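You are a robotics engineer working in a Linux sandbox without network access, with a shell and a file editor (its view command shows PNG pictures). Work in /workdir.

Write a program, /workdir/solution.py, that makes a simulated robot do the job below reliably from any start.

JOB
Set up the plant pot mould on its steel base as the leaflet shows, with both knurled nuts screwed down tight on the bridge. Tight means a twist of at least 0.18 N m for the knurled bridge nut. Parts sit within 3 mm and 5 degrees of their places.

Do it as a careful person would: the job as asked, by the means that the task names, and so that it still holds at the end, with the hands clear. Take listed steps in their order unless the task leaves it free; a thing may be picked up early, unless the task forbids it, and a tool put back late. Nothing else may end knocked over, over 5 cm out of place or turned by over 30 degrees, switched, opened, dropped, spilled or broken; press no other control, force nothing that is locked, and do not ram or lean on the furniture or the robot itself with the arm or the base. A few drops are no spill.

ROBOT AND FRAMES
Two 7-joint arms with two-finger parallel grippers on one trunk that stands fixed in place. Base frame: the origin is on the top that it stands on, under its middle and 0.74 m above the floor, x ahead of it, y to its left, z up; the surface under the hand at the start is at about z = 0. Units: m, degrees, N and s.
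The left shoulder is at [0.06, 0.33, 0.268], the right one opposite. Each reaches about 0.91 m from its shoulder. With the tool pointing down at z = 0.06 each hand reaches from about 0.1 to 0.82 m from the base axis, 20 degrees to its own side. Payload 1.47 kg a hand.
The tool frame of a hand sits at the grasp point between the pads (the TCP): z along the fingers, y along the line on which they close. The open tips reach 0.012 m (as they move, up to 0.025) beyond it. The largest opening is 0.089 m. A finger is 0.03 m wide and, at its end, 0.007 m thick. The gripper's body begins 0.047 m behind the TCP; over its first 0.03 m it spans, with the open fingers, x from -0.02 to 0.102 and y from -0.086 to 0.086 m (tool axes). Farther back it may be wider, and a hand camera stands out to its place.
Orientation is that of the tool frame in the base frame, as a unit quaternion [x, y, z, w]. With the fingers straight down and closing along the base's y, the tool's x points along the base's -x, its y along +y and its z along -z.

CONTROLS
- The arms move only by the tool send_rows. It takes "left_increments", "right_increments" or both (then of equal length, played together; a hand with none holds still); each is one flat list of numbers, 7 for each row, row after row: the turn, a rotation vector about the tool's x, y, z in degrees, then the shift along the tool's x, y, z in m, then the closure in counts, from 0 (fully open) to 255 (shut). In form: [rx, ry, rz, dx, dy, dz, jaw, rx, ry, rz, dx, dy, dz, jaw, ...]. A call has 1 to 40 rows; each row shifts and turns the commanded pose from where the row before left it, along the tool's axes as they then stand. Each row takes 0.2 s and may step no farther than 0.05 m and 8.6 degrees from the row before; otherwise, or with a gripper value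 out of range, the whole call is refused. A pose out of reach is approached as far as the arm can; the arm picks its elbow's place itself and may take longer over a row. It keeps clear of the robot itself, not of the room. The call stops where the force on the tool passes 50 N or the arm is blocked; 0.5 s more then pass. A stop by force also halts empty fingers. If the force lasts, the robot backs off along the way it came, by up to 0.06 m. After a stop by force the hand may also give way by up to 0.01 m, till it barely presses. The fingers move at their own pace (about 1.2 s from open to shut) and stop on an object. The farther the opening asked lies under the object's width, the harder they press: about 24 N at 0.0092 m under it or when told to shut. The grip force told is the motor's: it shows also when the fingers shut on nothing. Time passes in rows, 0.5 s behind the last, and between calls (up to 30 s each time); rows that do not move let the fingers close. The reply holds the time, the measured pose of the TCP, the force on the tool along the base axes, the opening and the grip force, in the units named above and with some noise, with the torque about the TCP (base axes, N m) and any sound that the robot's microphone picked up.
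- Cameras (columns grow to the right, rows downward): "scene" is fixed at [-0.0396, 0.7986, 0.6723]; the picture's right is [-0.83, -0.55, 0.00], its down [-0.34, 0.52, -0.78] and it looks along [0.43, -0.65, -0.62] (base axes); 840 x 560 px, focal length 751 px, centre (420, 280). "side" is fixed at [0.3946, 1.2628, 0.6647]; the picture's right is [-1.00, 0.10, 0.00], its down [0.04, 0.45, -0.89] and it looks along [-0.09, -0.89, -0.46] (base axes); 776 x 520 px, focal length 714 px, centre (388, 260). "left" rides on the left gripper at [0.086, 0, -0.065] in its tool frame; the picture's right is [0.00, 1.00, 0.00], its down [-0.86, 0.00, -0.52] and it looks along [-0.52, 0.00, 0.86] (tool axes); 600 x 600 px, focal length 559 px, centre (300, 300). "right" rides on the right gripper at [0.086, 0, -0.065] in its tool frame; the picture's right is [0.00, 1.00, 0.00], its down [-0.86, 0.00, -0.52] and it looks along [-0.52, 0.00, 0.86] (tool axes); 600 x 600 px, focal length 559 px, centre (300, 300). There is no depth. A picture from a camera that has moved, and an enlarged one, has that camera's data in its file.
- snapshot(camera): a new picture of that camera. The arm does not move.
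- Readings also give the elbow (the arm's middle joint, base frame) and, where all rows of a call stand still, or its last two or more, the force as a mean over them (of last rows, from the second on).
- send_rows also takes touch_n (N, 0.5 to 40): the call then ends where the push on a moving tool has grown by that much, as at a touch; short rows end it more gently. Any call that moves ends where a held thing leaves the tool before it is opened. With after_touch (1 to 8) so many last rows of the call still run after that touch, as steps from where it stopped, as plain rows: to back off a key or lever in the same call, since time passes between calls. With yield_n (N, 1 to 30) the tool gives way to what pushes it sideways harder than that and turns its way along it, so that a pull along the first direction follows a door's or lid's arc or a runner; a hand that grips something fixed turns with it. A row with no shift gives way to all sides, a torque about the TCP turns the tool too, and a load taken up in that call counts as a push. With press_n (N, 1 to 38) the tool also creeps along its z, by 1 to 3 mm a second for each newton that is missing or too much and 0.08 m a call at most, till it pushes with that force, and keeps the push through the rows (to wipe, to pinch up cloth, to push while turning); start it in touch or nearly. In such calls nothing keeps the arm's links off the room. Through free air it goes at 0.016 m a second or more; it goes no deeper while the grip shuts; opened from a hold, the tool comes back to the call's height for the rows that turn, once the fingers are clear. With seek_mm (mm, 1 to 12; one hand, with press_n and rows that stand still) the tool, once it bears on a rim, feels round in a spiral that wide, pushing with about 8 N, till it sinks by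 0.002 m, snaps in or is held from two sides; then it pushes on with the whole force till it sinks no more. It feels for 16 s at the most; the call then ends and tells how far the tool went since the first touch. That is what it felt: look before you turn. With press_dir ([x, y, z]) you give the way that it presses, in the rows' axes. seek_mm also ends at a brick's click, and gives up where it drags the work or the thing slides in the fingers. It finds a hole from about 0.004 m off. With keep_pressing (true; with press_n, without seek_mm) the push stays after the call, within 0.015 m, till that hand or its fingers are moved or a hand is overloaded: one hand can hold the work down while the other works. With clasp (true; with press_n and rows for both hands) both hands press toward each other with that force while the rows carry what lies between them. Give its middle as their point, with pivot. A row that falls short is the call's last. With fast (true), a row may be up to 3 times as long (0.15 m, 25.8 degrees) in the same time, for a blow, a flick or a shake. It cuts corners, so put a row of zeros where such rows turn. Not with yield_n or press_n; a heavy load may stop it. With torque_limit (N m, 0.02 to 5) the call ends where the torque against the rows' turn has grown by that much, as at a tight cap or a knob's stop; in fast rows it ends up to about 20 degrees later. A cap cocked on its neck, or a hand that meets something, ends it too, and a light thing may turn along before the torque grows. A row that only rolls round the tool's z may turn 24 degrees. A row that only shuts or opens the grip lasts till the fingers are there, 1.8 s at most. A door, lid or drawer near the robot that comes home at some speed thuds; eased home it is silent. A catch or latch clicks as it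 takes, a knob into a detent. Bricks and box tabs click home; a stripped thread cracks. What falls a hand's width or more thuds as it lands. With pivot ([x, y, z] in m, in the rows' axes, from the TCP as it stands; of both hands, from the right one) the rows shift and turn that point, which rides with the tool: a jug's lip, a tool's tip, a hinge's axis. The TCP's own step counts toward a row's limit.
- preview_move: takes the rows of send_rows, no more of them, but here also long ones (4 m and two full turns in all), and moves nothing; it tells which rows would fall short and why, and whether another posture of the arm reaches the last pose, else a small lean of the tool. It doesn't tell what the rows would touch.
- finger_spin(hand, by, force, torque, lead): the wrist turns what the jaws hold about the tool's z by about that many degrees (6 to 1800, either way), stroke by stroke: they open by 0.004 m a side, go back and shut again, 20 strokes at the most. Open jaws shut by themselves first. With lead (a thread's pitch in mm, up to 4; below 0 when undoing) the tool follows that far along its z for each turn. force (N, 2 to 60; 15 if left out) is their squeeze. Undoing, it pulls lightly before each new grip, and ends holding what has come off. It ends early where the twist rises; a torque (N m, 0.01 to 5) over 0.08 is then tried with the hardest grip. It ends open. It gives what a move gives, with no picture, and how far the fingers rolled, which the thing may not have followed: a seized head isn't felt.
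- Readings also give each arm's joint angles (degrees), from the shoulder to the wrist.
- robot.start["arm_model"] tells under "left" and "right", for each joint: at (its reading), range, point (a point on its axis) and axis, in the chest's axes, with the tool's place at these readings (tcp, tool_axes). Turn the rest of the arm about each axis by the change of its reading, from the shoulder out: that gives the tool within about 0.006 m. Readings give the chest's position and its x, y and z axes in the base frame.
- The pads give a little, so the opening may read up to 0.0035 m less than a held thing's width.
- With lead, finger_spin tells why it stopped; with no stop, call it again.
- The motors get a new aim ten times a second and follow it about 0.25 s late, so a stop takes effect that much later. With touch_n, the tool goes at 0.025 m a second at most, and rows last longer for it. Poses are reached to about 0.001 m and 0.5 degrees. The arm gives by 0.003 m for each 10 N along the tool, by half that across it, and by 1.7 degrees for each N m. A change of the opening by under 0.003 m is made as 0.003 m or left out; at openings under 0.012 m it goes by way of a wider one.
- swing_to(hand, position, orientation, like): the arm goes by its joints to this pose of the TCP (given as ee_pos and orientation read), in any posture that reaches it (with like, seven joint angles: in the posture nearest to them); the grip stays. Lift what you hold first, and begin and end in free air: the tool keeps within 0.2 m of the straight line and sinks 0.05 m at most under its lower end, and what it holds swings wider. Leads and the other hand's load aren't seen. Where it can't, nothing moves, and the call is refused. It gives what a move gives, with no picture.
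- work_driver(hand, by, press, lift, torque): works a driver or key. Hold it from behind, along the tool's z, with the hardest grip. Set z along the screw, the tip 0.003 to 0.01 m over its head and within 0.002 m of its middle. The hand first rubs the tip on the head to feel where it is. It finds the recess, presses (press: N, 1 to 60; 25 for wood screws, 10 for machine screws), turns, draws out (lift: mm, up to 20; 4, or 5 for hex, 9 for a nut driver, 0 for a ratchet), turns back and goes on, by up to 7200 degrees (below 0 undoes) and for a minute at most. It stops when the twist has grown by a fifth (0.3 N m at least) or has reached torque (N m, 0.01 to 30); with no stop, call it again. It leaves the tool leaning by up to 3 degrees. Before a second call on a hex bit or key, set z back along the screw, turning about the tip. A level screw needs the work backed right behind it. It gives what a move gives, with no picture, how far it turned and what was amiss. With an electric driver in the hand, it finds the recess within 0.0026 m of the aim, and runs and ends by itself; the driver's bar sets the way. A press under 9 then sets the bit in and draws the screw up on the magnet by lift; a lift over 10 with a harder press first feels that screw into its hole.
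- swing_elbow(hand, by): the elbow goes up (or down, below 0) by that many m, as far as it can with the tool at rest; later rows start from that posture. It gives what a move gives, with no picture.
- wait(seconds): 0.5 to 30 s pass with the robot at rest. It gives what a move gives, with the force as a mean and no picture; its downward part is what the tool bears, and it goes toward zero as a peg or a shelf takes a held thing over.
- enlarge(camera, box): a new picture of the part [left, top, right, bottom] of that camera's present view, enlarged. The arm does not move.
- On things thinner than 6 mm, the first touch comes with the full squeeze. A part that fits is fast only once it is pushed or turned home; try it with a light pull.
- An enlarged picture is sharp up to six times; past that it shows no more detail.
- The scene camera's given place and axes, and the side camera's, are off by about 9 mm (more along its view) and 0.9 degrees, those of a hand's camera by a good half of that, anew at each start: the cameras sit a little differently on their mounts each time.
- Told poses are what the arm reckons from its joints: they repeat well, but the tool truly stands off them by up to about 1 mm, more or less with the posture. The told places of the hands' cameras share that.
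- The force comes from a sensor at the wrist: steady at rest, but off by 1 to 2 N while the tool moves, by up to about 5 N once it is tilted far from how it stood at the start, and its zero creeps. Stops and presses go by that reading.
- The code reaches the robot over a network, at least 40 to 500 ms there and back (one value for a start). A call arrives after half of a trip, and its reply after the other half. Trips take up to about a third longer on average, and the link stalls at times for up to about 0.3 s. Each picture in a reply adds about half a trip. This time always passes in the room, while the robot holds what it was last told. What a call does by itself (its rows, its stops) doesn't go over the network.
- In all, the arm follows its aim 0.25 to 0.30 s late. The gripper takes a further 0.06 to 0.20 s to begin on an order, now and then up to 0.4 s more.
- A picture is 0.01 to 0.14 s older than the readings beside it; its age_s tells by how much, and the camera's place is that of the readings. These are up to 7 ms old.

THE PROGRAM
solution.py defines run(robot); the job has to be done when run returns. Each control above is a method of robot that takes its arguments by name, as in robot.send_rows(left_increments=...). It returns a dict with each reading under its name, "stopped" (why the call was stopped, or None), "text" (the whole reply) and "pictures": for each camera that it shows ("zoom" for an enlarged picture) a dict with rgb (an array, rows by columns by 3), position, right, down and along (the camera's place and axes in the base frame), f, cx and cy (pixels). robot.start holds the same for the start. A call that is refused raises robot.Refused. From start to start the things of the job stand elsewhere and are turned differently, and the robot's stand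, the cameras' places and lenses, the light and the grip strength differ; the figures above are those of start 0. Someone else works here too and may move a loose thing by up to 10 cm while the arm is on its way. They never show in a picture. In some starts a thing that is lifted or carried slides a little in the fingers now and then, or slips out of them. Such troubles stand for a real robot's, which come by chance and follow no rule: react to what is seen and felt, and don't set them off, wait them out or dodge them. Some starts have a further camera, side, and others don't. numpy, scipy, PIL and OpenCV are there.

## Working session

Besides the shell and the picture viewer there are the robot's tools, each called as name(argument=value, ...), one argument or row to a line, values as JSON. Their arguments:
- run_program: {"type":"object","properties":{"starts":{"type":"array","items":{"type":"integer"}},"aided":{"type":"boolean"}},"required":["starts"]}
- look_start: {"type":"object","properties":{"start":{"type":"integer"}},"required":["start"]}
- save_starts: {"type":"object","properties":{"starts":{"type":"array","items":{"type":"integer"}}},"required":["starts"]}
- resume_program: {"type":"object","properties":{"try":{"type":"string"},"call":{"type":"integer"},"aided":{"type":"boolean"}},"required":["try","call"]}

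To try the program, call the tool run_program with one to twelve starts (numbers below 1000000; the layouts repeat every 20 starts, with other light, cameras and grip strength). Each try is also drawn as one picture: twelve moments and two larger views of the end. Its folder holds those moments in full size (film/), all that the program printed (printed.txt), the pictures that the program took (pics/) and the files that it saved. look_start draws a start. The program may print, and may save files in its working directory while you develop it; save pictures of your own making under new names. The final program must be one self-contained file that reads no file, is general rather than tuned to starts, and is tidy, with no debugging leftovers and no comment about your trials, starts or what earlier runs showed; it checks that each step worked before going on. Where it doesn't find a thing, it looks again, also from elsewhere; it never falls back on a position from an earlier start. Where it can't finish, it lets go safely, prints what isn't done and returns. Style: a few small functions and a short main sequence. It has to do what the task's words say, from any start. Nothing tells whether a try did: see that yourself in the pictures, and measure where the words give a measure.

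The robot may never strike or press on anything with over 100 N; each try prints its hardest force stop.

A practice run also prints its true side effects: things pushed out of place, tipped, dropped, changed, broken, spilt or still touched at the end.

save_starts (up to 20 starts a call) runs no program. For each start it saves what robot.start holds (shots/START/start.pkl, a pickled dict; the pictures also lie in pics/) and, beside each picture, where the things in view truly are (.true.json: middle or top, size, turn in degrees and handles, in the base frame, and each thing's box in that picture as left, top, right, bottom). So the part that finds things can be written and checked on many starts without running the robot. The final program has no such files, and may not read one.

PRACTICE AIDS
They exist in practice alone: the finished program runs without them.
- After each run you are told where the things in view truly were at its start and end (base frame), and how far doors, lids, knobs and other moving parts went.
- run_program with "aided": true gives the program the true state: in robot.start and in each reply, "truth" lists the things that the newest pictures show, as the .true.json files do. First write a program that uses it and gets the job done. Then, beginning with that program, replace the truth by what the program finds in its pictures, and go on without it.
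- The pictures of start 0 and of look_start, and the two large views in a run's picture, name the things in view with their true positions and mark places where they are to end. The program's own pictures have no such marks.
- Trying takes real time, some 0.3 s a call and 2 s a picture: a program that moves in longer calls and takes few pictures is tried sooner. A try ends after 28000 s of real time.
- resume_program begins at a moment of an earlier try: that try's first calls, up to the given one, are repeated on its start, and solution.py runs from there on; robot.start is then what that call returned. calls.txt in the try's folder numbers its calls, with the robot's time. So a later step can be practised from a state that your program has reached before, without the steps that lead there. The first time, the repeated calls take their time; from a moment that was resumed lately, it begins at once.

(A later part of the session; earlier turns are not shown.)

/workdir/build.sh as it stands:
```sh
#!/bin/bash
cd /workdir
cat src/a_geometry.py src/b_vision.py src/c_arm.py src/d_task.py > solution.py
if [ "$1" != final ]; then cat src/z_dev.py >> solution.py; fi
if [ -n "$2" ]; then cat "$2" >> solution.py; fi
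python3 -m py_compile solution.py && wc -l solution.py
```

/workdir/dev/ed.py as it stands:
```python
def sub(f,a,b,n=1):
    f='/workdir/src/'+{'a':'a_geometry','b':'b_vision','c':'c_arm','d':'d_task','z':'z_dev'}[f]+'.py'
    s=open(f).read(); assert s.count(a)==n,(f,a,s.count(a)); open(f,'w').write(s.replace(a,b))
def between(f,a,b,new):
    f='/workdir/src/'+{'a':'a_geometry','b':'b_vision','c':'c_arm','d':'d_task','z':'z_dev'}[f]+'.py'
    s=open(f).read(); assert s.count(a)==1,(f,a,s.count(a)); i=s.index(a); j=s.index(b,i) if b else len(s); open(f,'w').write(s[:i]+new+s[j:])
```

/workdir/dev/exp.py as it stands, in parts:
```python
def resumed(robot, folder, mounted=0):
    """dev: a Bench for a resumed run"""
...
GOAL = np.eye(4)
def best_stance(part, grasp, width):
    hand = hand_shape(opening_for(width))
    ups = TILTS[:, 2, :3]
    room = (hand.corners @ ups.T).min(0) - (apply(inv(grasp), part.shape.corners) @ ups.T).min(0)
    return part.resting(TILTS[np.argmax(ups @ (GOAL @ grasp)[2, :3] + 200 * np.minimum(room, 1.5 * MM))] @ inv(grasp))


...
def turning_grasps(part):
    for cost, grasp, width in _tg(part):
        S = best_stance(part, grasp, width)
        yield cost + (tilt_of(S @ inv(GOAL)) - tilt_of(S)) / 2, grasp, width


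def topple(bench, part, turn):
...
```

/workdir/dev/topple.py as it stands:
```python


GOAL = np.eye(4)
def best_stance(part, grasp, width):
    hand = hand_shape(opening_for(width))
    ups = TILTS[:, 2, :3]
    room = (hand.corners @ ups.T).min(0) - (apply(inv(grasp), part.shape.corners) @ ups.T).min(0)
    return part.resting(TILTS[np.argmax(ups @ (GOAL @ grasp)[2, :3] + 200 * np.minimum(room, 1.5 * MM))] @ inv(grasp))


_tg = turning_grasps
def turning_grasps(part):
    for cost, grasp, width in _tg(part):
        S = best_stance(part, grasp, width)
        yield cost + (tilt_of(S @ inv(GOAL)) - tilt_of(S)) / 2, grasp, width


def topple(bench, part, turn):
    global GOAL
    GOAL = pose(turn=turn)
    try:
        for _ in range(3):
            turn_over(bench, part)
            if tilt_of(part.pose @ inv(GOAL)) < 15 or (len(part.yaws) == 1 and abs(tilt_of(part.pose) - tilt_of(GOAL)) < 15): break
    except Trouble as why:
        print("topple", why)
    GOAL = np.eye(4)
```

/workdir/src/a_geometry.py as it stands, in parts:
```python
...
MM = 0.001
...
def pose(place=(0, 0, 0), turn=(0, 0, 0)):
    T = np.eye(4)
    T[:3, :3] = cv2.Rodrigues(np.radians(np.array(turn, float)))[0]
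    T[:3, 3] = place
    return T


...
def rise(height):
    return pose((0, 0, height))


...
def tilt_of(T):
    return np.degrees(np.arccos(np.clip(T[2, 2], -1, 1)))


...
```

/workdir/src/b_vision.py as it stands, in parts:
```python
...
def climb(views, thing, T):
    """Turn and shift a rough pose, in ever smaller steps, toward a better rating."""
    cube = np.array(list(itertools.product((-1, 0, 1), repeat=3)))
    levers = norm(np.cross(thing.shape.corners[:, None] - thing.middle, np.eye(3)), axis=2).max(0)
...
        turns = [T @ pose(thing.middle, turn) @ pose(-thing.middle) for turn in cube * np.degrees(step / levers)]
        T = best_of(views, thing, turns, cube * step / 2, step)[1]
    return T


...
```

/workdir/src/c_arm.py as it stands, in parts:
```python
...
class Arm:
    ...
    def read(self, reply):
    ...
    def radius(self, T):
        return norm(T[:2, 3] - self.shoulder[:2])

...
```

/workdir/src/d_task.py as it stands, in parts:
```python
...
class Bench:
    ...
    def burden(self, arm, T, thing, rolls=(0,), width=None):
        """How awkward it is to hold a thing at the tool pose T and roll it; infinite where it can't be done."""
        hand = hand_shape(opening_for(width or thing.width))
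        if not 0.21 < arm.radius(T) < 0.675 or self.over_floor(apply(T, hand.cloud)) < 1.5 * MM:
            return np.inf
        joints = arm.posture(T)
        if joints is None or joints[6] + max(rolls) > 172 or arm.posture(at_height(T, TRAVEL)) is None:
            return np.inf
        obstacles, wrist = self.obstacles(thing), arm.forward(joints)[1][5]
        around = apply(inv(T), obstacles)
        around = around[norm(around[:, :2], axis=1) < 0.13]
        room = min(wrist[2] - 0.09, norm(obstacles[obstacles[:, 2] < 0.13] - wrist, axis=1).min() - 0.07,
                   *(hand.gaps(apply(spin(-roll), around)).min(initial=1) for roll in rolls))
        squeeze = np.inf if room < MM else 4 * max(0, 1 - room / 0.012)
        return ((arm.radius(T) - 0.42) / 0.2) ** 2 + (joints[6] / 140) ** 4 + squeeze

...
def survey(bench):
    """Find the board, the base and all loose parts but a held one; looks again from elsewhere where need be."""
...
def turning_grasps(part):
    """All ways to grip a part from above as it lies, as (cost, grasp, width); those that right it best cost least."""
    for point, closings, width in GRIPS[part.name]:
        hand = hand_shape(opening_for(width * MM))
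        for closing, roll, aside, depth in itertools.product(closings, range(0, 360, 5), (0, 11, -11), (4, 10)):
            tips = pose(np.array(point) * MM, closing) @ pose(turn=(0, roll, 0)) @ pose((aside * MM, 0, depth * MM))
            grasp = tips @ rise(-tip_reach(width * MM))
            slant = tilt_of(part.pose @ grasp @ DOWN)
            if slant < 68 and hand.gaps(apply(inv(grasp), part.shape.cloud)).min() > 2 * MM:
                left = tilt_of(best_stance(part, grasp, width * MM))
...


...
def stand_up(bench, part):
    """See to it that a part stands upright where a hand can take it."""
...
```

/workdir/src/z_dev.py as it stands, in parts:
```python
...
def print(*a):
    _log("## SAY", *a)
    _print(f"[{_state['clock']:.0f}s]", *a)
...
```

```bash
cd /workdir && grep -v "  fit v\|settle\|#  find" runs/028_start12/log.txt | sed -n '18,200p' | cut -c1-235
```

```text
[155s 74r]   right at [ 470.  -120.4  269.6] yaw -89.8 tilt [-25.08   0.05] F [-0.3 -0.4 -0.7] gap 50.0 J [32, 8, 5, 100, -20, 88, -49] 
[163s 77r]   right at [ 469.7 -120.2   95.2] yaw -89.8 tilt [-25.08   0.05] F [-0.2 -0.2 -0.6] gap 50.0 J [36, 19, 0, 115, -23, 63, -41] 
[165s 79r]   right at [ 469.5 -137.2   58.9] yaw -89.8 tilt [-25.08   0.05] F [-0.2 -0.5 -0.8] gap 50.0 J [35, 22, -1, 118, -24, 57, -40] 
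[165s 79r] ## take core right 0.036000000000000004
[167s 80r]   right at [ 469.6 -137.    59.1] yaw -89.8 tilt [-25.08   0.05] F [ 0.1 -0.4 -0.5] gap 35.2 J [35, 22, -1, 118, -24, 57, -40] 
[167s 80r] ## spot core [449. -92.  22.] tilt 85
[169s 82r]   right at [ 469.9 -137.7  194.8] yaw -89.8 tilt [-25.01   0.13] F [-0.2 -0.6 -1.5] gap 34.8 J [34, 9, 1, 111, -21, 76, -47] 
[170s 83r]   right at [ 407.6 -140.8  200.6] yaw -84.5 tilt [ 0.44 21.23] F [ 0.5 -0.3 -1.6] gap 34.8 J [25, 3, -2, 116, 9, 80, -75] 
[172s 84r]   right at [ 401.4 -123.4  194. ] yaw -83.8 tilt [33.21 22.84] F [ 1.   0.6 -0.9] gap 34.8 J [19, 0, -7, 128, 38, 75, -102] 
[174s 86r]   right at [ 449.3 -141.3  179.5] yaw -90.2 tilt [60.09 -0.27] F [ 1.5  0.7 -0.4] gap 34.8 J [13, 0, -13, 139, 70, 67, -136] 
[180s 91r]   right at [ 449.  -141.    43.8] yaw -90.2 tilt [60.23 -0.1 ] F [1.2 0.  1.5] gap 34.8 J [14, 23, -13, 136, 82, 66, -156] ["stopped in row 8 (right hand): the force on the tool changed by as much as was asked; the commanded
[181s 92r]   right at [ 449.  -141.    43.7] yaw -90.2 tilt [60.23 -0.1 ] F [1.7 0.9 0.2] gap 48.8 J [14, 23, -13, 136, 82, 66, -156] 
[183s 93r]   right at [ 449.1 -175.3   63.6] yaw -90.3 tilt [60.27 -0.15] F [1.8 0.9 0.2] gap 48.8 J [12, 20, -16, 137, 76, 69, -154] 
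[186s 95r]   right at [ 449.  -176.2  269.8] yaw -90.2 tilt [60.09 -0.1 ] F [1.7 0.7 0.1] gap 48.8 J [11, -10, -17, 135, 60, 76, -123] 
[188s 96r]   right at [ 449.2 -123.6  270.1] yaw -31.9 tilt [-0.22  0.06] F [ 0.1 -0.4 -0.3] gap 48.8 J [23, -7, 4, 118, 0, 70, -120] 
[189s 96r]   right at [ 449.5 -123.3  270. ] yaw -31.9 tilt [-0.22  0.06] F [ 0.  -0.3 -0.3] gap 29.6 J [23, -7, 4, 117, 0, 70, -120] 
[191s 97r]   right at [ 448.8 -123.8  159.6] yaw -31.9 tilt [-0.19  0.17] F [ 0.1 -0.4  0.2] gap 29.6 J [23, 0, 5, 129, 0, 51, -120] 
[192s 98r]   right at [ 448.8 -123.8  160.1] yaw -31.9 tilt [-0.22  0.06] F [ 0.  -0.4  0.1] gap 29.6 J [23, -1, 5, 130, 0, 51, -120] 
[192s 99r] view 5 right tool [ 448.8 -123.8  160.1] yaw -31.9 tilt [-0.22  0.06] gap 29.6
[196s 101r]   right at [ 449.2 -123.7  160. ] yaw -152.5 tilt [ 0.39 -0.14] F [-0.1 -0.5  0. ] gap 29.6 J [22, -1, 6, 130, 0, 51, 0] 
[197s 102r]   right at [ 449.1 -123.5  160. ] yaw -152.3 tilt [ 0.39 -0.14] F [ 0.  -0.5 -0.1] gap 29.6 J [22, -1, 6, 130, 0, 51, 0] 
[197s 103r] view 6 right tool [ 449.1 -123.5  160. ] yaw -152.3 tilt [ 0.39 -0.14] gap 29.6
[201s 106r]   right at [ 449.  -123.8  159.5] yaw 88.2 tilt [0.08 0.08] F [ 0.1 -0.2  0. ] gap 29.6 J [20, 0, 8, 129, 0, 51, 120] 
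[202s 107r]   right at [ 449.  -123.8  159.5] yaw 88.2 tilt [0.   0.16] F [ 0.1 -0.3 -0.2] gap 29.6 J [20, 0, 8, 129, 0, 51, 120] 
[202s 108r] view 7 right tool [ 449.  -123.8  159.5] yaw 88.2 tilt [0.   0.16] gap 29.6
[202s 115r] ## lie v5 core q 0.67 middle [ 448.3 -109.4   25.4] up [-0.43  0.9   0.09] tilt 85 lowest 8.8
[214s 124r]   right at [ 448.6 -123.5  270.4] yaw 88.1 tilt [0.   0.16] F [-0.1 -0.3 -0.3] gap 29.6 J [20, -7, 8, 118, 1, 70, 119] 
[220s 127r]   right at [ 375.2 -107.2  269.9] yaw -90.2 tilt [64.82 -0.28] F [1.9 0.8 0.2] gap 29.6 J [5, -23, -1, 150, 71, 72, -123] 
[221s 128r]   right at [ 375.1 -107.1  269.8] yaw -90.1 tilt [64.71 -0.14] F [1.7 0.9 0.1] gap 42.8 J [5, -23, -1, 150, 71, 72, -123] 
[230s 132r]   right at [ 375.  -107.    51.7] yaw -90.0 tilt [64.82  0.  ] F [1.7 1.  0. ] gap 42.8 J [7, 16, -1, 149, 89, 64, -164] 
[233s 133r]   right at [375.3 -70.4  34.6] yaw -90.0 tilt [64.82  0.  ] F [2.  0.9 0.1] gap 42.8 J [10, 21, 3, 146, 96, 62, -166] 
[233s 133r] ## take nut right 0.028
[234s 135r]   right at [375.  -70.5  34.6] yaw -90.0 tilt [64.82  0.  ] F [1.5 1.  0.6] gap 27.2 J [10, 21, 3, 146, 96, 62, -166] 
[234s 135r] ## spot nut [379. -62.  22.] tilt 86
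[236s 137r]   right at [374.8 -70.6 170.1] yaw -90.1 tilt [64.71 -0.14] F [ 1.8  0.9 -0.8] gap 27.2 J [10, -8, 3, 152, 85, 62, -141] 
[238s 139r]   right at [315.8 -40.6 176.6] yaw -81.9 tilt [38.03 28.2 ] F [ 1.4  0.7 -1.7] gap 27.2 J [14, -5, 10, 139, 51, 69, -103] 
[240s 141r]   right at [314.5 -50.5 178.6] yaw -82.7 tilt [ 3.03 25.65] F [ 0.3  0.4 -1.7] gap 27.2 J [19, 0, 18, 125, 18, 75, -68] 
[242s 143r]   right at [378.5 -36.4 173.9] yaw -89.9 tilt [-21.17  -0.02] F [-0.3 -0.4 -1.5] gap 27.2 J [28, 10, 23, 114, -17, 74, -32] 
[248s 152r]   right at [378.3 -37.1  37.9] yaw -89.9 tilt [-21.1    0.07] F [-0.9 -0.7  0.5] gap 27.2 J [29, 24, 20, 120, -26, 57, -23] ["stopped in row 8 (right hand): the force on the tool changed by as much as was asked; the command
[250s 154r]   right at [378.3 -37.1  37.8] yaw -89.9 tilt [-21.1    0.07] F [-0.2 -0.4 -0.7] gap 41.2 J [29, 24, 20, 120, -26, 57, -23] 
[252s 156r]   right at [378.5 -22.7  76. ] yaw -89.9 tilt [-21.17  -0.02] F [-0.2 -0.3 -0.7] gap 41.2 J [30, 21, 22, 117, -23, 63, -24] 
[254s 157r]   right at [378.2 -22.8 271.1] yaw -89.9 tilt [-21.1    0.07] F [-0.4 -0.6 -0.8] gap 41.2 J [28, 7, 24, 101, -15, 90, -35] 
[257s 159r]   right at [377.8 -54.1 270.1] yaw -19.2 tilt [0.15 0.21] F [ 0.  -0.3 -0.1] gap 41.2 J [36, -11, 4, 121, 1, 69, -121] 
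[258s 160r]   right at [377.9 -53.9 270.1] yaw -19.2 tilt [0.15 0.21] F [ 0.1 -0.2 -0.1] gap 41.2 J [36, -11, 4, 121, 1, 69, -121] 
[260s 161r]   right at [377.8 -53.8  74.5] yaw -19.2 tilt [0.15 0.21] F [-0.2 -0.4  0.1] gap 41.2 J [36, 6, 5, 138, -1, 36, -119] 
[261s 162r]   right at [377.5 -53.9  74.7] yaw -19.2 tilt [0.15 0.21] F [ 0.  -0.4 -0.2] gap 41.2 J [36, 6, 5, 138, -1, 36, -119] 
[261s 163r] view 8 right tool [377.5 -53.9  74.7] yaw -19.2 tilt [0.15 0.21] gap 41.2
[266s 167r]   right at [378.9 -53.2  75. ] yaw -138.9 tilt [-0.07 -0.15] F [ 0.  -0.5  0. ] gap 41.2 J [41, 6, 0, 138, 0, 36, 0] 
[267s 168r]   right at [378.9 -53.2  74.9] yaw -138.9 tilt [-0.07 -0.15] F [-0.3 -0.2 -0.1] gap 41.2 J [41, 6, 0, 138, 0, 36, 0] 
[267s 169r] view 9 right tool [378.9 -53.2  74.9] yaw -138.9 tilt [-0.07 -0.15] gap 41.2
[271s 173r]   right at [378.7 -54.2  74.6] yaw 100.8 tilt [-0.4  -0.12] F [ 0.  -0.7  0. ] gap 41.2 J [54, 6, -13, 138, 2, 36, 119] 
[272s 174r]   right at [378.7 -54.2  74.6] yaw 100.9 tilt [-0.4  -0.12] F [-0.2 -0.7  0. ] gap 41.2 J [54, 6, -13, 138, 2, 36, 119] 
[272s 175r] view 10 right tool [378.7 -54.2  74.6] yaw 100.9 tilt [-0.4  -0.12] gap 41.2
[272s 185r] ## lie v8 nut q 0.67 middle [378.2 -52.7  22.9] up [-0.81 -0.58 -0.  ] tilt 90 lowest 9.1
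[286s 192r]   right at [378.3 -54.6 269.4] yaw 100.9 tilt [-0.4  -0.12] F [ 0.  -0.1 -0.2] gap 41.2 J [52, -11, -10, 121, -2, 69, 122] 
[289s 194r]   right at [ 429.7 -329.5  329.8] yaw 179.9 tilt [-0.34  0.11] F [-0.1 -0.3 -0.2] gap 41.2 J [0, -21, 0, 121, 0, 80, 0] 
[292s 197r]   left at [374.1 -79.2 270.3] yaw 91.5 tilt [15.11 -4.93] F [0.2 0.1 0. ] gap 88.7 J [56, 16, 2, 89, -13, 86, -28] 
[294s 198r]   left at [374.1 -79.2 270.3] yaw 91.5 tilt [15.11 -4.93] F [0.3 0.1 0.1] gap 42.0 J [56, 16, 2, 89, -13, 86, -28] 
[303s 203r]   left at [374.2 -78.9  77.8] yaw 91.5 tilt [15.11 -4.93] F [0.2 0.1 0.4] gap 42.0 J [55, 27, 2, 106, -16, 59, -22] 
[305s 204r]   left at [377.3 -69.   39.6] yaw 91.5 tilt [15.11 -4.93] F [0.  0.1 0.1] gap 42.0 J [54, 30, 2, 108, -17, 53, -21] 
[305s 204r] ## take nut left 0.028
[306s 206r]   left at [377.1 -69.1  39.5] yaw 91.5 tilt [15.11 -4.93] F [-0.3  0.1  0.2] gap 27.6 J [54, 30, 2, 108, -17, 53, -21] 
[306s 209r] ## spot nut [369. -32.  25.] tilt 165
[312s 217r]   left at [377.3 -67.9 175.9] yaw 91.5 tilt [15.11 -4.93] F [ 0.3  0.1 -0.5] gap 27.6 J [53, 18, 4, 102, -14, 71, -25] 
[314s 219r]   left at [382.5 -63.9 174.3] yaw 134.6 tilt [26.1  -3.53] F [ 0.2  0.  -0.8] gap 27.6 J [62, 27, -4, 90, -15, 84, 16] 
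[316s 221r]   left at [383.6 -58.2 175.7] yaw 178.2 tilt [37.77 -2.58] F [ 0.2  0.  -0.5] gap 27.6 J [68, 36, -12, 78, -15, 98, 58] 
[318s 225r]   left at [380.1 -51.6 178.1] yaw -136.6 tilt [48.8  -1.54] F [ 0.  -0.2 -0.3] gap 27.6 J [74, 46, -20, 66, -13, 110, 98] 
[320s 227r]   left at [368.3 -44.8 174.9] yaw -90.0 tilt [59.87 -0.34] F [ 0.2 -0.2  0.3] gap 0.0 J [80, 57, -30, 57, -10, 120, 139] ['heard: thud', 'stopped in row 6 (left hand): the held thing left the tool; the commanded pose is now
[320s 228r]   left at [368.4 -44.7 174.9] yaw -90.1 tilt [59.98 -0.3 ] F [ 0.2 -0.1  0.4] gap 14.1 J [80, 57, -30, 57, -11, 120, 139] 
[322s 229r]   left at [367.9 -73.8 192.4] yaw -90.1 tilt [59.91 -0.39] F [0.2 0.1 0.6] gap 14.1 J [72, 73, -32, 24, -9, 136, 134] ['left hand out of reach, approached as far as the arm can: row 5 (row 5: the arm is stretched; short by 
[322s 229r] ## SAY topple the nut isn't in the fingers
[322s 229r] ## SAY toppled
```

View /workdir/runs/028_start12/film.png

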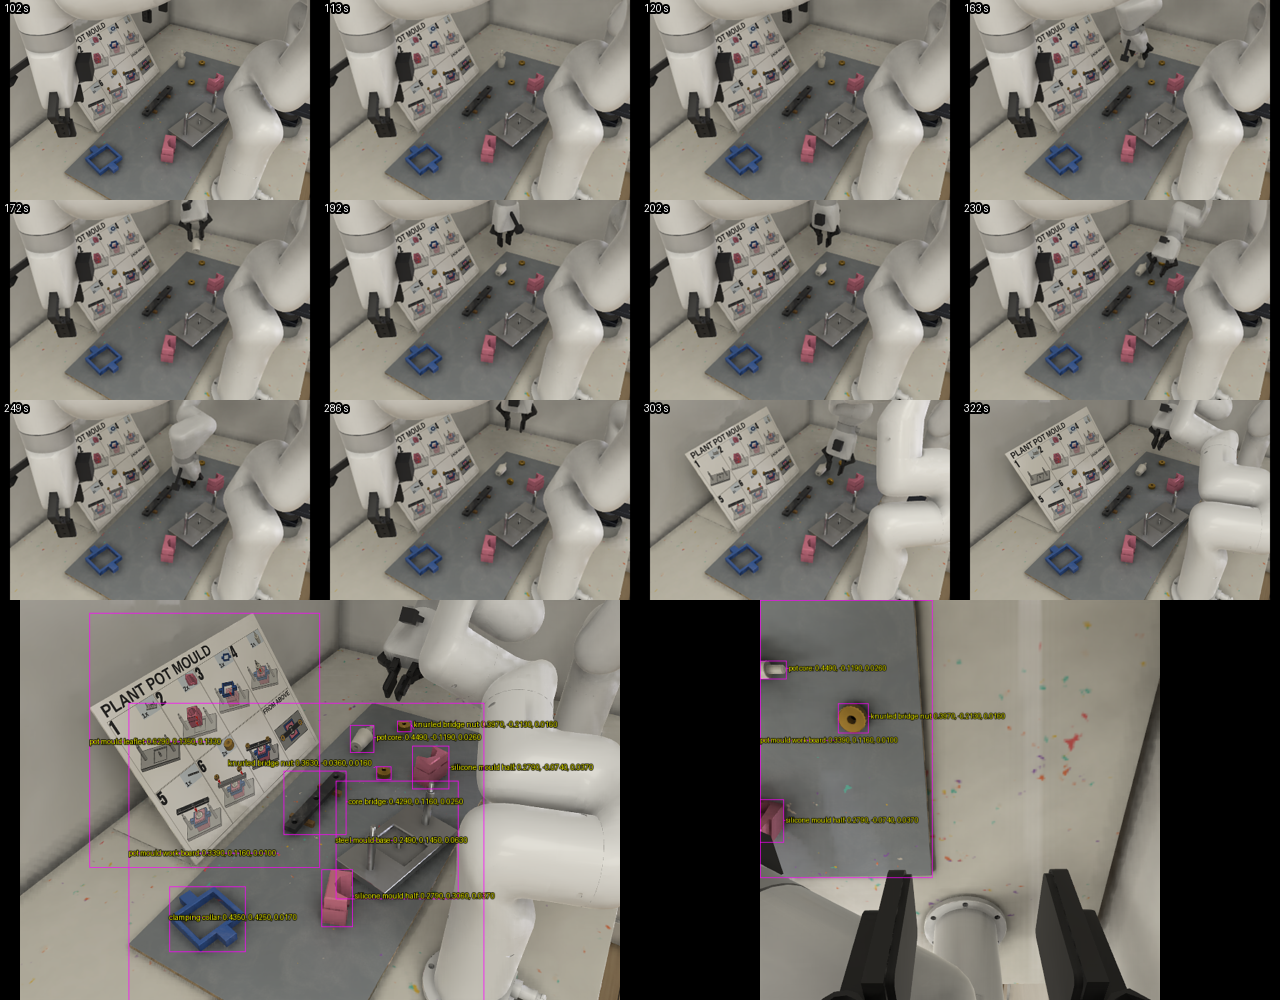

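```bash
cd /workdir/dev && python3 - <<'E'
from ed import *
sub('d','''(0, 11, -11), (4, 10)):''','''(0, 6, -6, 11, -11), (4, 7, 10)):''')
sub('d','''                left = tilt_of(best_stance(part, grasp, width * MM))
                yield left / 2 + (slant / 45) ** 2 + abs(aside) / 20 - depth / 10, grasp, width * MM''',
'''                lean = np.radians(tilt_of(best_stance(part, grasp, width * MM))) * part.middle[2]
                yield (lean / 0.003) ** 2 + (slant / 45) ** 2 + (aside / 8) ** 2 + 8 / depth, grasp, width * MM''')
sub('d','''        return ((arm.radius(T) - 0.42) / 0.2) ** 2''','''        return ((arm.radius(T @ rise(-0.2)) - 0.42) / 0.2) ** 2''')
sub('b','''    for step in np.array((6, 6, 6, 4, 4, 2)) * MM:
        turns = [T @ pose(thing.middle, turn) @ pose(-thing.middle) for turn in cube * np.degrees(step / levers)]''',
'''    ways = cube if len(thing.yaws) > 1 else cube[cube[:, 2] == 0]
    for step in np.array((6, 6, 6, 4, 4, 2)) * MM:
        turns = [T @ pose(thing.middle, turn) @ pose(-thing.middle) for turn in ways * np.degrees(step / levers)]''')
s=open('topple.py').read()
s=s.replace("yield cost + (tilt_of(S @ inv(GOAL)) - tilt_of(S)) / 2,","yield cost + (np.radians(part.middle[2] / 0.003)) ** 2 * (tilt_of(S @ inv(GOAL)) ** 2 - tilt_of(S) ** 2),")
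open('topple.py','w').write(s)
E
sed -i "s/^Pool(2).map(job,.*/Pool(2).map(job,[('core',(85,0),(0.45,-0.12)),('nut',(180,0),(0.373,-0.056)),('nut',(180,0),(0.5,0.06)),('nut',(90,0),(0.373,-0.056)),('bridge',(90,0),(0.42,0.28)),('half',(-90,0),(0.3,-0.15))],1)/" t28.py; time python3 t28.py
cat resume.py topple.py - > exp.py <<'E'


def run(robot):
    bench = resumed(robot, "023_start12")
    h1, h2, collar, core, bridge, n1, n2 = bench.loose
    n1.taken_at = np.eye(4)
    survey(bench)
    for part in (core,):
        try:
            stand_up(bench, part)
        except Trouble as why:
            print(why)
    n = min((n1, n2), key=lambda n: -n.pose[1, 3])
    if tilt_of(n.pose) < 90: topple(bench, n, (180, 0, 0))
    print("toppled")
    try:
        stand_up(bench, n)
    except Trouble as why:
        print(why)
E
cd .. && ./build.sh dev dev/exp.py; tail -1 runs/028_start12/calls.txt
```

```text
core (85, 0) yaw 0: right w36 slant 25 J[13, -14, 0, 129, 28, 63, 91] -> slant 60 tilt 0 at [ 0.45 -0.07] J[52, 38, 0, 81, -35, 111, 145] 4s
core (85, 0) yaw 70: right w36 slant 30 J[16, 19, 0, 86, 17, 100, -145] -> slant 51 tilt 4 at [ 0.41 -0.11] J[7, -28, 30, 159, -77, 16, -71] 6s
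core (85, 0) yaw 160: right w36 slant 25 J[38, 16, 0, 89, -13, 96, -31] -> slant 60 tilt 0 at [ 0.43 -0.14] J[13, -21, 0, 158, 99, 40, -130] 4s
core (85, 0) yaw 250: right w36 slant 25 J[24, -20, 15, 135, -20, 53, -110] -> slant 60 tilt 0 at [ 0.46 -0.13] J[2, 1, 0, 137, 70, 67, -133] 4s
nut (180, 0) yaw 0: right w28 slant 65 J[4, -24, 0, 151, 72, 72, -123] -> slant 21 tilt 94 at [ 0.37 -0.04] J[51, 8, 0, 116, -14, 74, -34] 6s
nut (180, 0) yaw 70: right w28 slant 65 J[3, -14, 0, 142, 66, 80, -127] -> slant 21 tilt 94 at [ 0.37 -0.04] J[51, 8, 0, 116, -14, 74, -34] 7s
nut (180, 0) yaw 160: right w28 slant 65 J[3, -14, 0, 142, 66, 80, -127] -> slant 21 tilt 94 at [ 0.37 -0.04] J[51, 8, 0, 116, -14, 74, -34] 7s
nut (180, 0) yaw 250: right w28 slant 65 J[3, -14, 0, 142, 66, 80, -127] -> slant 21 tilt 94 at [ 0.37 -0.04] J[51, 8, 0, 116, -14, 74, -34] 8s
nut (90, 0) yaw 0: right w28 slant 15 J[15, -22, 15, 133, 21, 62, 110] -> slant 60 tilt 15 at [ 0.37 -0.06] J[17, -11, 0, 153, 83, 56, -136] 3s
nut (90, 0) yaw 70: right w28 slant 15 J[32, -2, 0, 112, 12, 80, 49] -> slant 60 tilt 15 at [ 0.37 -0.06] J[17, -11, 0, 153, 83, 56, -136] 3s
nut (90, 0) yaw 160: right w28 slant 15 J[46, 4, 0, 104, -6, 86, -23] -> slant 60 tilt 15 at [ 0.37 -0.07] J[15, -11, 0, 154, 81, 58, -136] 4s
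nut (90, 0) yaw 250: right w28 slant 15 J[35, -19, 15, 131, -10, 63, -106] -> slant 60 tilt 15 at [ 0.38 -0.06] J[17, -9, 0, 151, 83, 57, -136] 4s
bridge (90, 0) yaw 0: left w12 slant 5 J[7, -13, 0, 123, 1, 75, 7] -> slant 45 tilt 45 at [0.42 0.02] J[22, 10, 0, 121, 49, 67, -35] 8s
bridge (90, 0) yaw 70: left w12 slant 5 J[1, -20, 0, 129, 5, 72, 70] -> slant 45 tilt 45 at [0.42 0.02] J[22, 10, 0, 121, 49, 67, -35] 8s
bridge (90, 0) yaw 160: left w12 slant 10 J[9, -16, 0, 125, -2, 81, -11] -> slant 45 tilt 45 at [0.37 0.15] J[21, 17, 0, 107, 15, 99, 107] 3s
bridge (90, 0) yaw 250: left w12 slant 10 J[4, -20, 0, 130, 10, 73, 70] -> slant 45 tilt 45 at [0.37 0.15] J[21, 17, 0, 107, 15, 99, 107] 3s
half (-90, 0) yaw 0: right w64 slant 15 J[11, -28, 30, 132, 2, 82, -53] -> slant 60 tilt 15 at [ 0.3  -0.19] J[-13, -30, 0, 166, 60, 77, -137] 8s
half (-90, 0) yaw 70: left w64 slant 30 J[73, -4, 0, 122, -33, 48, -108] -> slant 60 tilt 0 at [ 0.33 -0.14] J[39, 32, 0, 95, 54, 87, -133] 11s
half (-90, 0) yaw 160: left w64 slant 30 J[74, 42, 0, 51, -18, 111, -39] -> slant 60 tilt 0 at [ 0.33 -0.14] J[39, 32, 0, 96, 54, 87, -132] 5s
half (-90, 0) yaw 250: right w64 slant 30 J[18, -13, 0, 124, 18, 93, 35] -> slant 60 tilt 0 at [ 0.29 -0.16] J[8, 5, 0, 131, 33, 96, -155] 4s
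nut (180, 0) yaw 0: right w28 slant 55 J[57, 0, 0, 125, -72, 46, 107] -> slant 24 tilt 101 at [ 0.47 -0.03] J[27, 11, 0, 114, 28, 59, 71] 10s
nut (180, 0) yaw 70: there is no room for the nut 91s
nut (180, 0) yaw 160: there is no room for the nut 52s
nut (180, 0) yaw 250: there is no room for the nut 50s
1400 solution.py
137 322.2 s send_rows
real	3m41.009s
user	6m58.918s
sys	0m5.294s
```

```bash
cd /workdir; ls; cat build.sh; wc -l src/*.py; cat src/a_geometry.py
```

```text
__pycache__
build.sh
dev
pics
runs
shots
solution.py
src
start0
#!/bin/bash
cd /workdir
cat src/a_geometry.py src/b_vision.py src/c_arm.py src/d_task.py > solution.py
if [ "$1" != final ]; then cat src/z_dev.py >> solution.py; fi
if [ -n "$2" ]; then cat "$2" >> solution.py; fi
python3 -m py_compile solution.py && wc -l solution.py
  273 src/a_geometry.py
  256 src/b_vision.py
  158 src/c_arm.py
  542 src/d_task.py
   93 src/z_dev.py
 1322 total
"""Set up the plant pot mould: halves, collar, core and bridge onto the base, then both nuts tight.

Each part is found by fitting its known outline to the hand cameras' pictures. Poses are 4 x 4
matrices in metres; the outlines of the parts are written in millimetres.
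"""
import functools
import itertools

import cv2
import numpy as np
from numpy.linalg import inv, norm
from scipy.linalg import eigh
from scipy.spatial import ConvexHull
from scipy.spatial.transform import Rotation

MM = 0.001
BOARD = 0.009           # the board's thickness
WIDEST = 0.0888         # opening of the fingers


class Trouble(Exception):
    """A step did not work out."""


# ---------------------------------------------------------------- poses

def pose(place=(0, 0, 0), turn=(0, 0, 0)):
    T = np.eye(4)
    T[:3, :3] = cv2.Rodrigues(np.radians(np.array(turn, float)))[0]
    T[:3, 3] = place
    return T


def spin(degrees):
    return pose(turn=(0, 0, degrees))


def rise(height):
    return pose((0, 0, height))


def apply(T, points):
    return np.asarray(points) @ T[:3, :3].T + T[:3, 3]


def turn_of(T):
    return Rotation.from_matrix(T[:3, :3]).as_rotvec(degrees=True)


def tilt_of(T):
    return np.degrees(np.arccos(np.clip(T[2, 2], -1, 1)))


def at_height(T, z):
    return rise(z - T[2, 3]) @ T


def yaw_of(T):
    return np.degrees(np.arctan2(T[1, 0] - T[0, 1], T[0, 0] + T[1, 1]))


def upright(T):
    return pose(T[:3, 3]) @ spin(yaw_of(T))


def blend(A, B, part):
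    """The pose that part of the way from A to B."""
    change = inv(A) @ B
    return A @ pose(change[:3, 3] * part, turn_of(change) * part)


def distance(A, B):
    return norm(A[:3, 3] - B[:3, 3])


DOWN = pose(turn=(0, 180, 0))


# ---------------------------------------------------------------- shapes

def rect(x0, x1, y0, y1, z):
    return [(x0, y0, z), (x1, y0, z), (x1, y1, z), (x0, y1, z)]


def circle(x, z, r, n=16):
    a = np.arange(n) * 2 * np.pi / n
    return np.c_[x + r * np.cos(a), r * np.sin(a), np.full(n, z)]


class Shape:
    """Convex solids, which hide and obstruct, a cloud of points that fills them, and the edges that show."""

    def __init__(self):
        self.solids, self.cones = [], []
        self.corners, self.cloud, self.points, self.tangents = np.zeros((4, 0, 3))

    def solid(self, *outlines):
        corners = np.vstack(outlines) * MM
        planes = np.unique(ConvexHull(corners).equations.round(6), axis=0)
        ticks = [np.linspace(a + MM, b - MM, min(round((b - a) / 0.005) + 2, 25))
                 for a, b in zip(corners.min(0), corners.max(0))]
        points = np.reshape(np.meshgrid(*ticks), (3, -1)).T
        self.cloud = np.r_[self.cloud, corners, points[(points @ planes[:, :3].T + planes[:, 3]).max(1) < 0]]
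        self.corners = np.r_[self.corners, corners]
        self.solids.append(planes)
        return self

    def box(self, x0, x1, y0, y1, z0, z1):
        return self.solid(rect(x0, x1, y0, y1, z0), rect(x0, x1, y0, y1, z1))

    def cone(self, x, z0, r0, z1, r1):
        self.cones.append(np.array([x, z0, r0, z1, r1]) * MM)
        return self.solid(circle(x, z0, r0), circle(x, z1, r1))

    def line(self, corners, closed=True, spacing=4):
        corners = np.array(corners, float)
        for a, b in list(zip(corners, np.roll(corners, -1, 0)))[:None if closed else -1]:
            n = max(2, round(norm(b - a) / spacing))
            self._add(a + np.outer((np.arange(n) + 1) / (n + 1), b - a), np.tile((b - a) / norm(b - a), (n, 1)))

    def ring(self, x, z, r, n=12):
        self._add(circle(x, z, r, n), np.roll(circle(0, 0, 1, n), -n // 4, 0))

    def _add(self, points, tangents):
        self.points, self.tangents = np.r_[self.points, points * MM], np.r_[self.tangents, tangents]

    def edges(self, eye):
        """The edge points that can be seen from eye, with the round parts' flanks, and their directions."""
        points, tangents = [self.points], [self.tangents]
        for x, z0, r0, z1, r1 in self.cones:
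            away = eye[:2] - (x, 0)
            spread = np.arccos(np.clip((r0 + (r1 - r0) * (eye[2] - z0) / (z1 - z0)) / norm(away), -1, 1))
            steps = np.linspace(0.15, 0.85, max(2, round((z1 - z0) / 0.003)))[:, None]
            for a in np.arctan2(away[1], away[0]) + np.array([spread, -spread]) if spread > 0.3 else ():
                low, high = (np.array([x + r * np.cos(a), r * np.sin(a), z]) for r, z in ((r0, z0), (r1, z1)))
                points.append(low + steps * (high - low))
                tangents.append(np.tile((high - low) / norm(high - low), (len(steps), 1)))
        points, tangents = np.vstack(points), np.vstack(tangents)
        seen = ~self.hides(points, eye, -0.3 * MM)
        return points[seen], tangents[seen]

    def hides(self, points, eye, margin):
        """Which of the points lie behind a solid."""
        hidden = np.zeros(len(points), bool)
        for planes in self.solids:
            rate = (eye - points) @ planes[:, :3].T + 1e-12
            t = (margin - points @ planes[:, :3].T - planes[:, 3]) / rate
            hidden |= np.where(rate < 0, t, 0).max(1).clip(0) < np.where(rate > 0, t, 1).min(1).clip(None, 1)
        return hidden

    def gaps(self, points):
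        """How far at least each point is from the solids; below zero inside."""
        return np.min([(points @ planes[:, :3].T + planes[:, 3]).max(1) for planes in self.solids], axis=0)

    def lowest(self, T):
        return apply(T, self.corners)[:, 2].min()

    def join(self, other, T):
        """Take on another shape, which stands at T in this one's frame, with some of its edges."""
        self.solids += [planes @ inv(T) for planes in other.solids]
        self.cloud = np.r_[self.cloud, apply(T, other.cloud)]
        self._add(apply(T, other.points[::3]) / MM, other.tangents[::3] @ T[:3, :3].T)


def base_shape():
    s = Shape().box(-100, 100, -52, 52, 0, 10).cone(0, 10, 5, 20, 5).cone(0, 20.5, 3, 29, 3)
    s.line(rect(-100, 100, -52, 52, 13.9), spacing=6)
    s.line(rect(-100, 100, -52, 52, 0.3), spacing=10)
    s.line(rect(-34.6, 34.6, -38.6, 38.6, 14), spacing=6)
    s.line(rect(-32.6, 32.6, -36.6, 36.6, 12), spacing=8)
    for k in (1, -1):
        s.solid(rect(k * 34.6, k * 100, -52, 52, 14), rect(k * 32.6, k * 100, -52, 52, 12),
                rect(k * 32.6, k * 100, -52, 52, 0))
        s.solid(rect(-100, 100, k * 38.6, k * 52, 14), rect(-100, 100, k * 36.6, k * 52, 12),
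                rect(-100, 100, k * 36.6, k * 52, 0))
        s.cone(k * 75, 14, 7, 87.3, 7).cone(k * 75, 88, 4, 106.5, 4)
        s.ring(k * 75, 14, 7)
        s.ring(k * 75, 87.3, 7)
        s.ring(k * 75, 108, 3)
    return s


def half_shape():
    def outside(x, y, z):
        return [(x, 0, z), (x, y, z), (0, y, z), (-x, y, z), (-x, 0, z)]

    def inside(z):
        return circle(0, z, 18.4 + 0.08 * z, 8)[:5]
    s = Shape().box(-32, 32, 0, 36, 0, 6)
    lower = [inside(6), outside(32, 36, 1), outside(32, 36, 34)]
    upper = [inside(56), outside(29, 33, 34), outside(29, 33, 54), outside(27, 31, 56)]
    for outlines, i in itertools.product((lower, upper), range(4)):
        s.solid(inside(34)[i:i + 2], *(outline[i:i + 2] for outline in outlines))
    for outline in lower + upper:
        s.line(outline, closed=False)
    for k in (1, -1):
        s.line([(k * x, 0, z) for x, z in ((6, 6), (18.9, 6), (22.9, 56), (27, 56))], closed=False)
        s.line([(k * 6, 0, 0), (k * 32, 0, 0), (k * 32, 0, 34)], closed=False)
        for x, y, z0, z1 in ((32, 36, 1, 34), (29, 33, 34, 54), (29, 0, 34, 54)):
            s.line([(k * x, y, z0), (k * x, y, z1)], closed=False)
    return s


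def collar_shape():
    s = Shape()
    for z, chamfer in ((1, 0), (15, 16)):
        for x, y, height in ((37, 41, z), (29.4, 33.5, z), (30.5, 34.7, chamfer)):
            s.line(rect(-x, x, -y, y, height))
    for k in (1, -1):
        s.solid(*(rect(k * 29.4, k * 37, -41, 41, z) for z in (1, 15)), *(rect(k * 30.5, k * 36, -40, 40, z) for z in (0, 16)))
        s.solid(*(rect(-37, 37, k * 33.5, k * 41, z) for z in (1, 15)), *(rect(-36, 36, k * 34.7, k * 40, z) for z in (0, 16)))
        s.box(k * 37, k * 58, -10, 10, 1, 15)
        for z in (1, 15):
            s.line([(k * 37, 10, z), (k * 58, 10, z), (k * 58, -10, z), (k * 37, -10, z)], closed=False)
    return s


def core_shape():
    s = Shape().cone(0, 1, 14.1, 45.8, 18).cone(0, 45.8, 8, 65.4, 8).cone(0, 65.7, 4, 80.5, 4)
    for z, r, n in ((1, 14.1, 24), (45.8, 18, 32), (45.8, 8, 12), (65.4, 8, 16), (80.5, 4, 8), (82, 2.5, 8)):
        s.ring(0, z, r, n)
    return s


def bridge_shape():
    s = Shape().solid(*(rect(-92 + c, 92 - c, c - 12, 12 - c, z) for z, c in ((0, 1), (1, 0), (11, 0), (12, 1))))
    for z, face in ((1, 0), (11, 12)):
        s.line(rect(-92, 92, -12, 12, z), spacing=5)
        for x in (-75, 0, 75):
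            s.ring(x, face, 6.6)
    return s


def nut_shape():
    s = Shape().cone(0, 3, 14, 12.6, 14)
    s.solid(circle(0, 0, 5.5), circle(0, 3, 13.5), circle(0, 12.6, 13.5), circle(0, 14, 12.8))
    for z, r in ((0, 5), (0.7, 4.3), (3, 14), (12.6, 14), (14, 12.8), (13.3, 4.3), (14, 5)):
        s.ring(0, z, r, 32 if r == 14 else 16)
    return s


def board_shape():
    """The board's top, with the bridge's two rests and the room that the leaflet behind it may take."""
    s = Shape().box(65, 115, 45, 55, 0, 10).box(65, 115, -55, -45, 0, 10)
    s.solid(rect(180, 210, -300, 400, -9), rect(375, 405, -300, 400, 260))
    s.line(rect(-170, 170, -400, 400, 0), spacing=15)
    return s


def tip_reach(gap):
    """How far the fingertips stand beyond the TCP at this opening."""
    return np.sqrt(0.055 ** 2 - (gap / 2 - 0.0095) ** 2) - 0.0305


def opening_for(width):
    return min(width + 14 * MM, WIDEST)


def fingers_shape(gap):
    s, g, tip = Shape(), gap / MM / 2, tip_reach(gap) / MM
    for k in (1, -1):
        s.box(-15, 15, k * g, k * (g + 7), tip - 41, tip).box(-8, 8, k * g, k * (g + 14), tip - 41, tip - 8)
        s.box(-14, 14, k * g, k * (g + 17), tip - 60, tip - 35)
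        s.solid(rect(-7, 7, k * g, k * (g + 17), tip - 38), rect(-7, 7, k * g, k * (g + 52), tip - 66),
                rect(-7, 7, k * g, k * (g + 45), tip - 90))
    return s


@functools.cache
def hand_shape(gap):
    """The fingers, the gripper's body and its camera."""
    s = fingers_shape(gap).box(-24, 24, -54, 54, -80, -47).box(-56, 32, -54, 54, -200, -80).cone(0, -290, 45, -200, 45)
    return s.box(30, 110, -13, 13, -110, -62)
```

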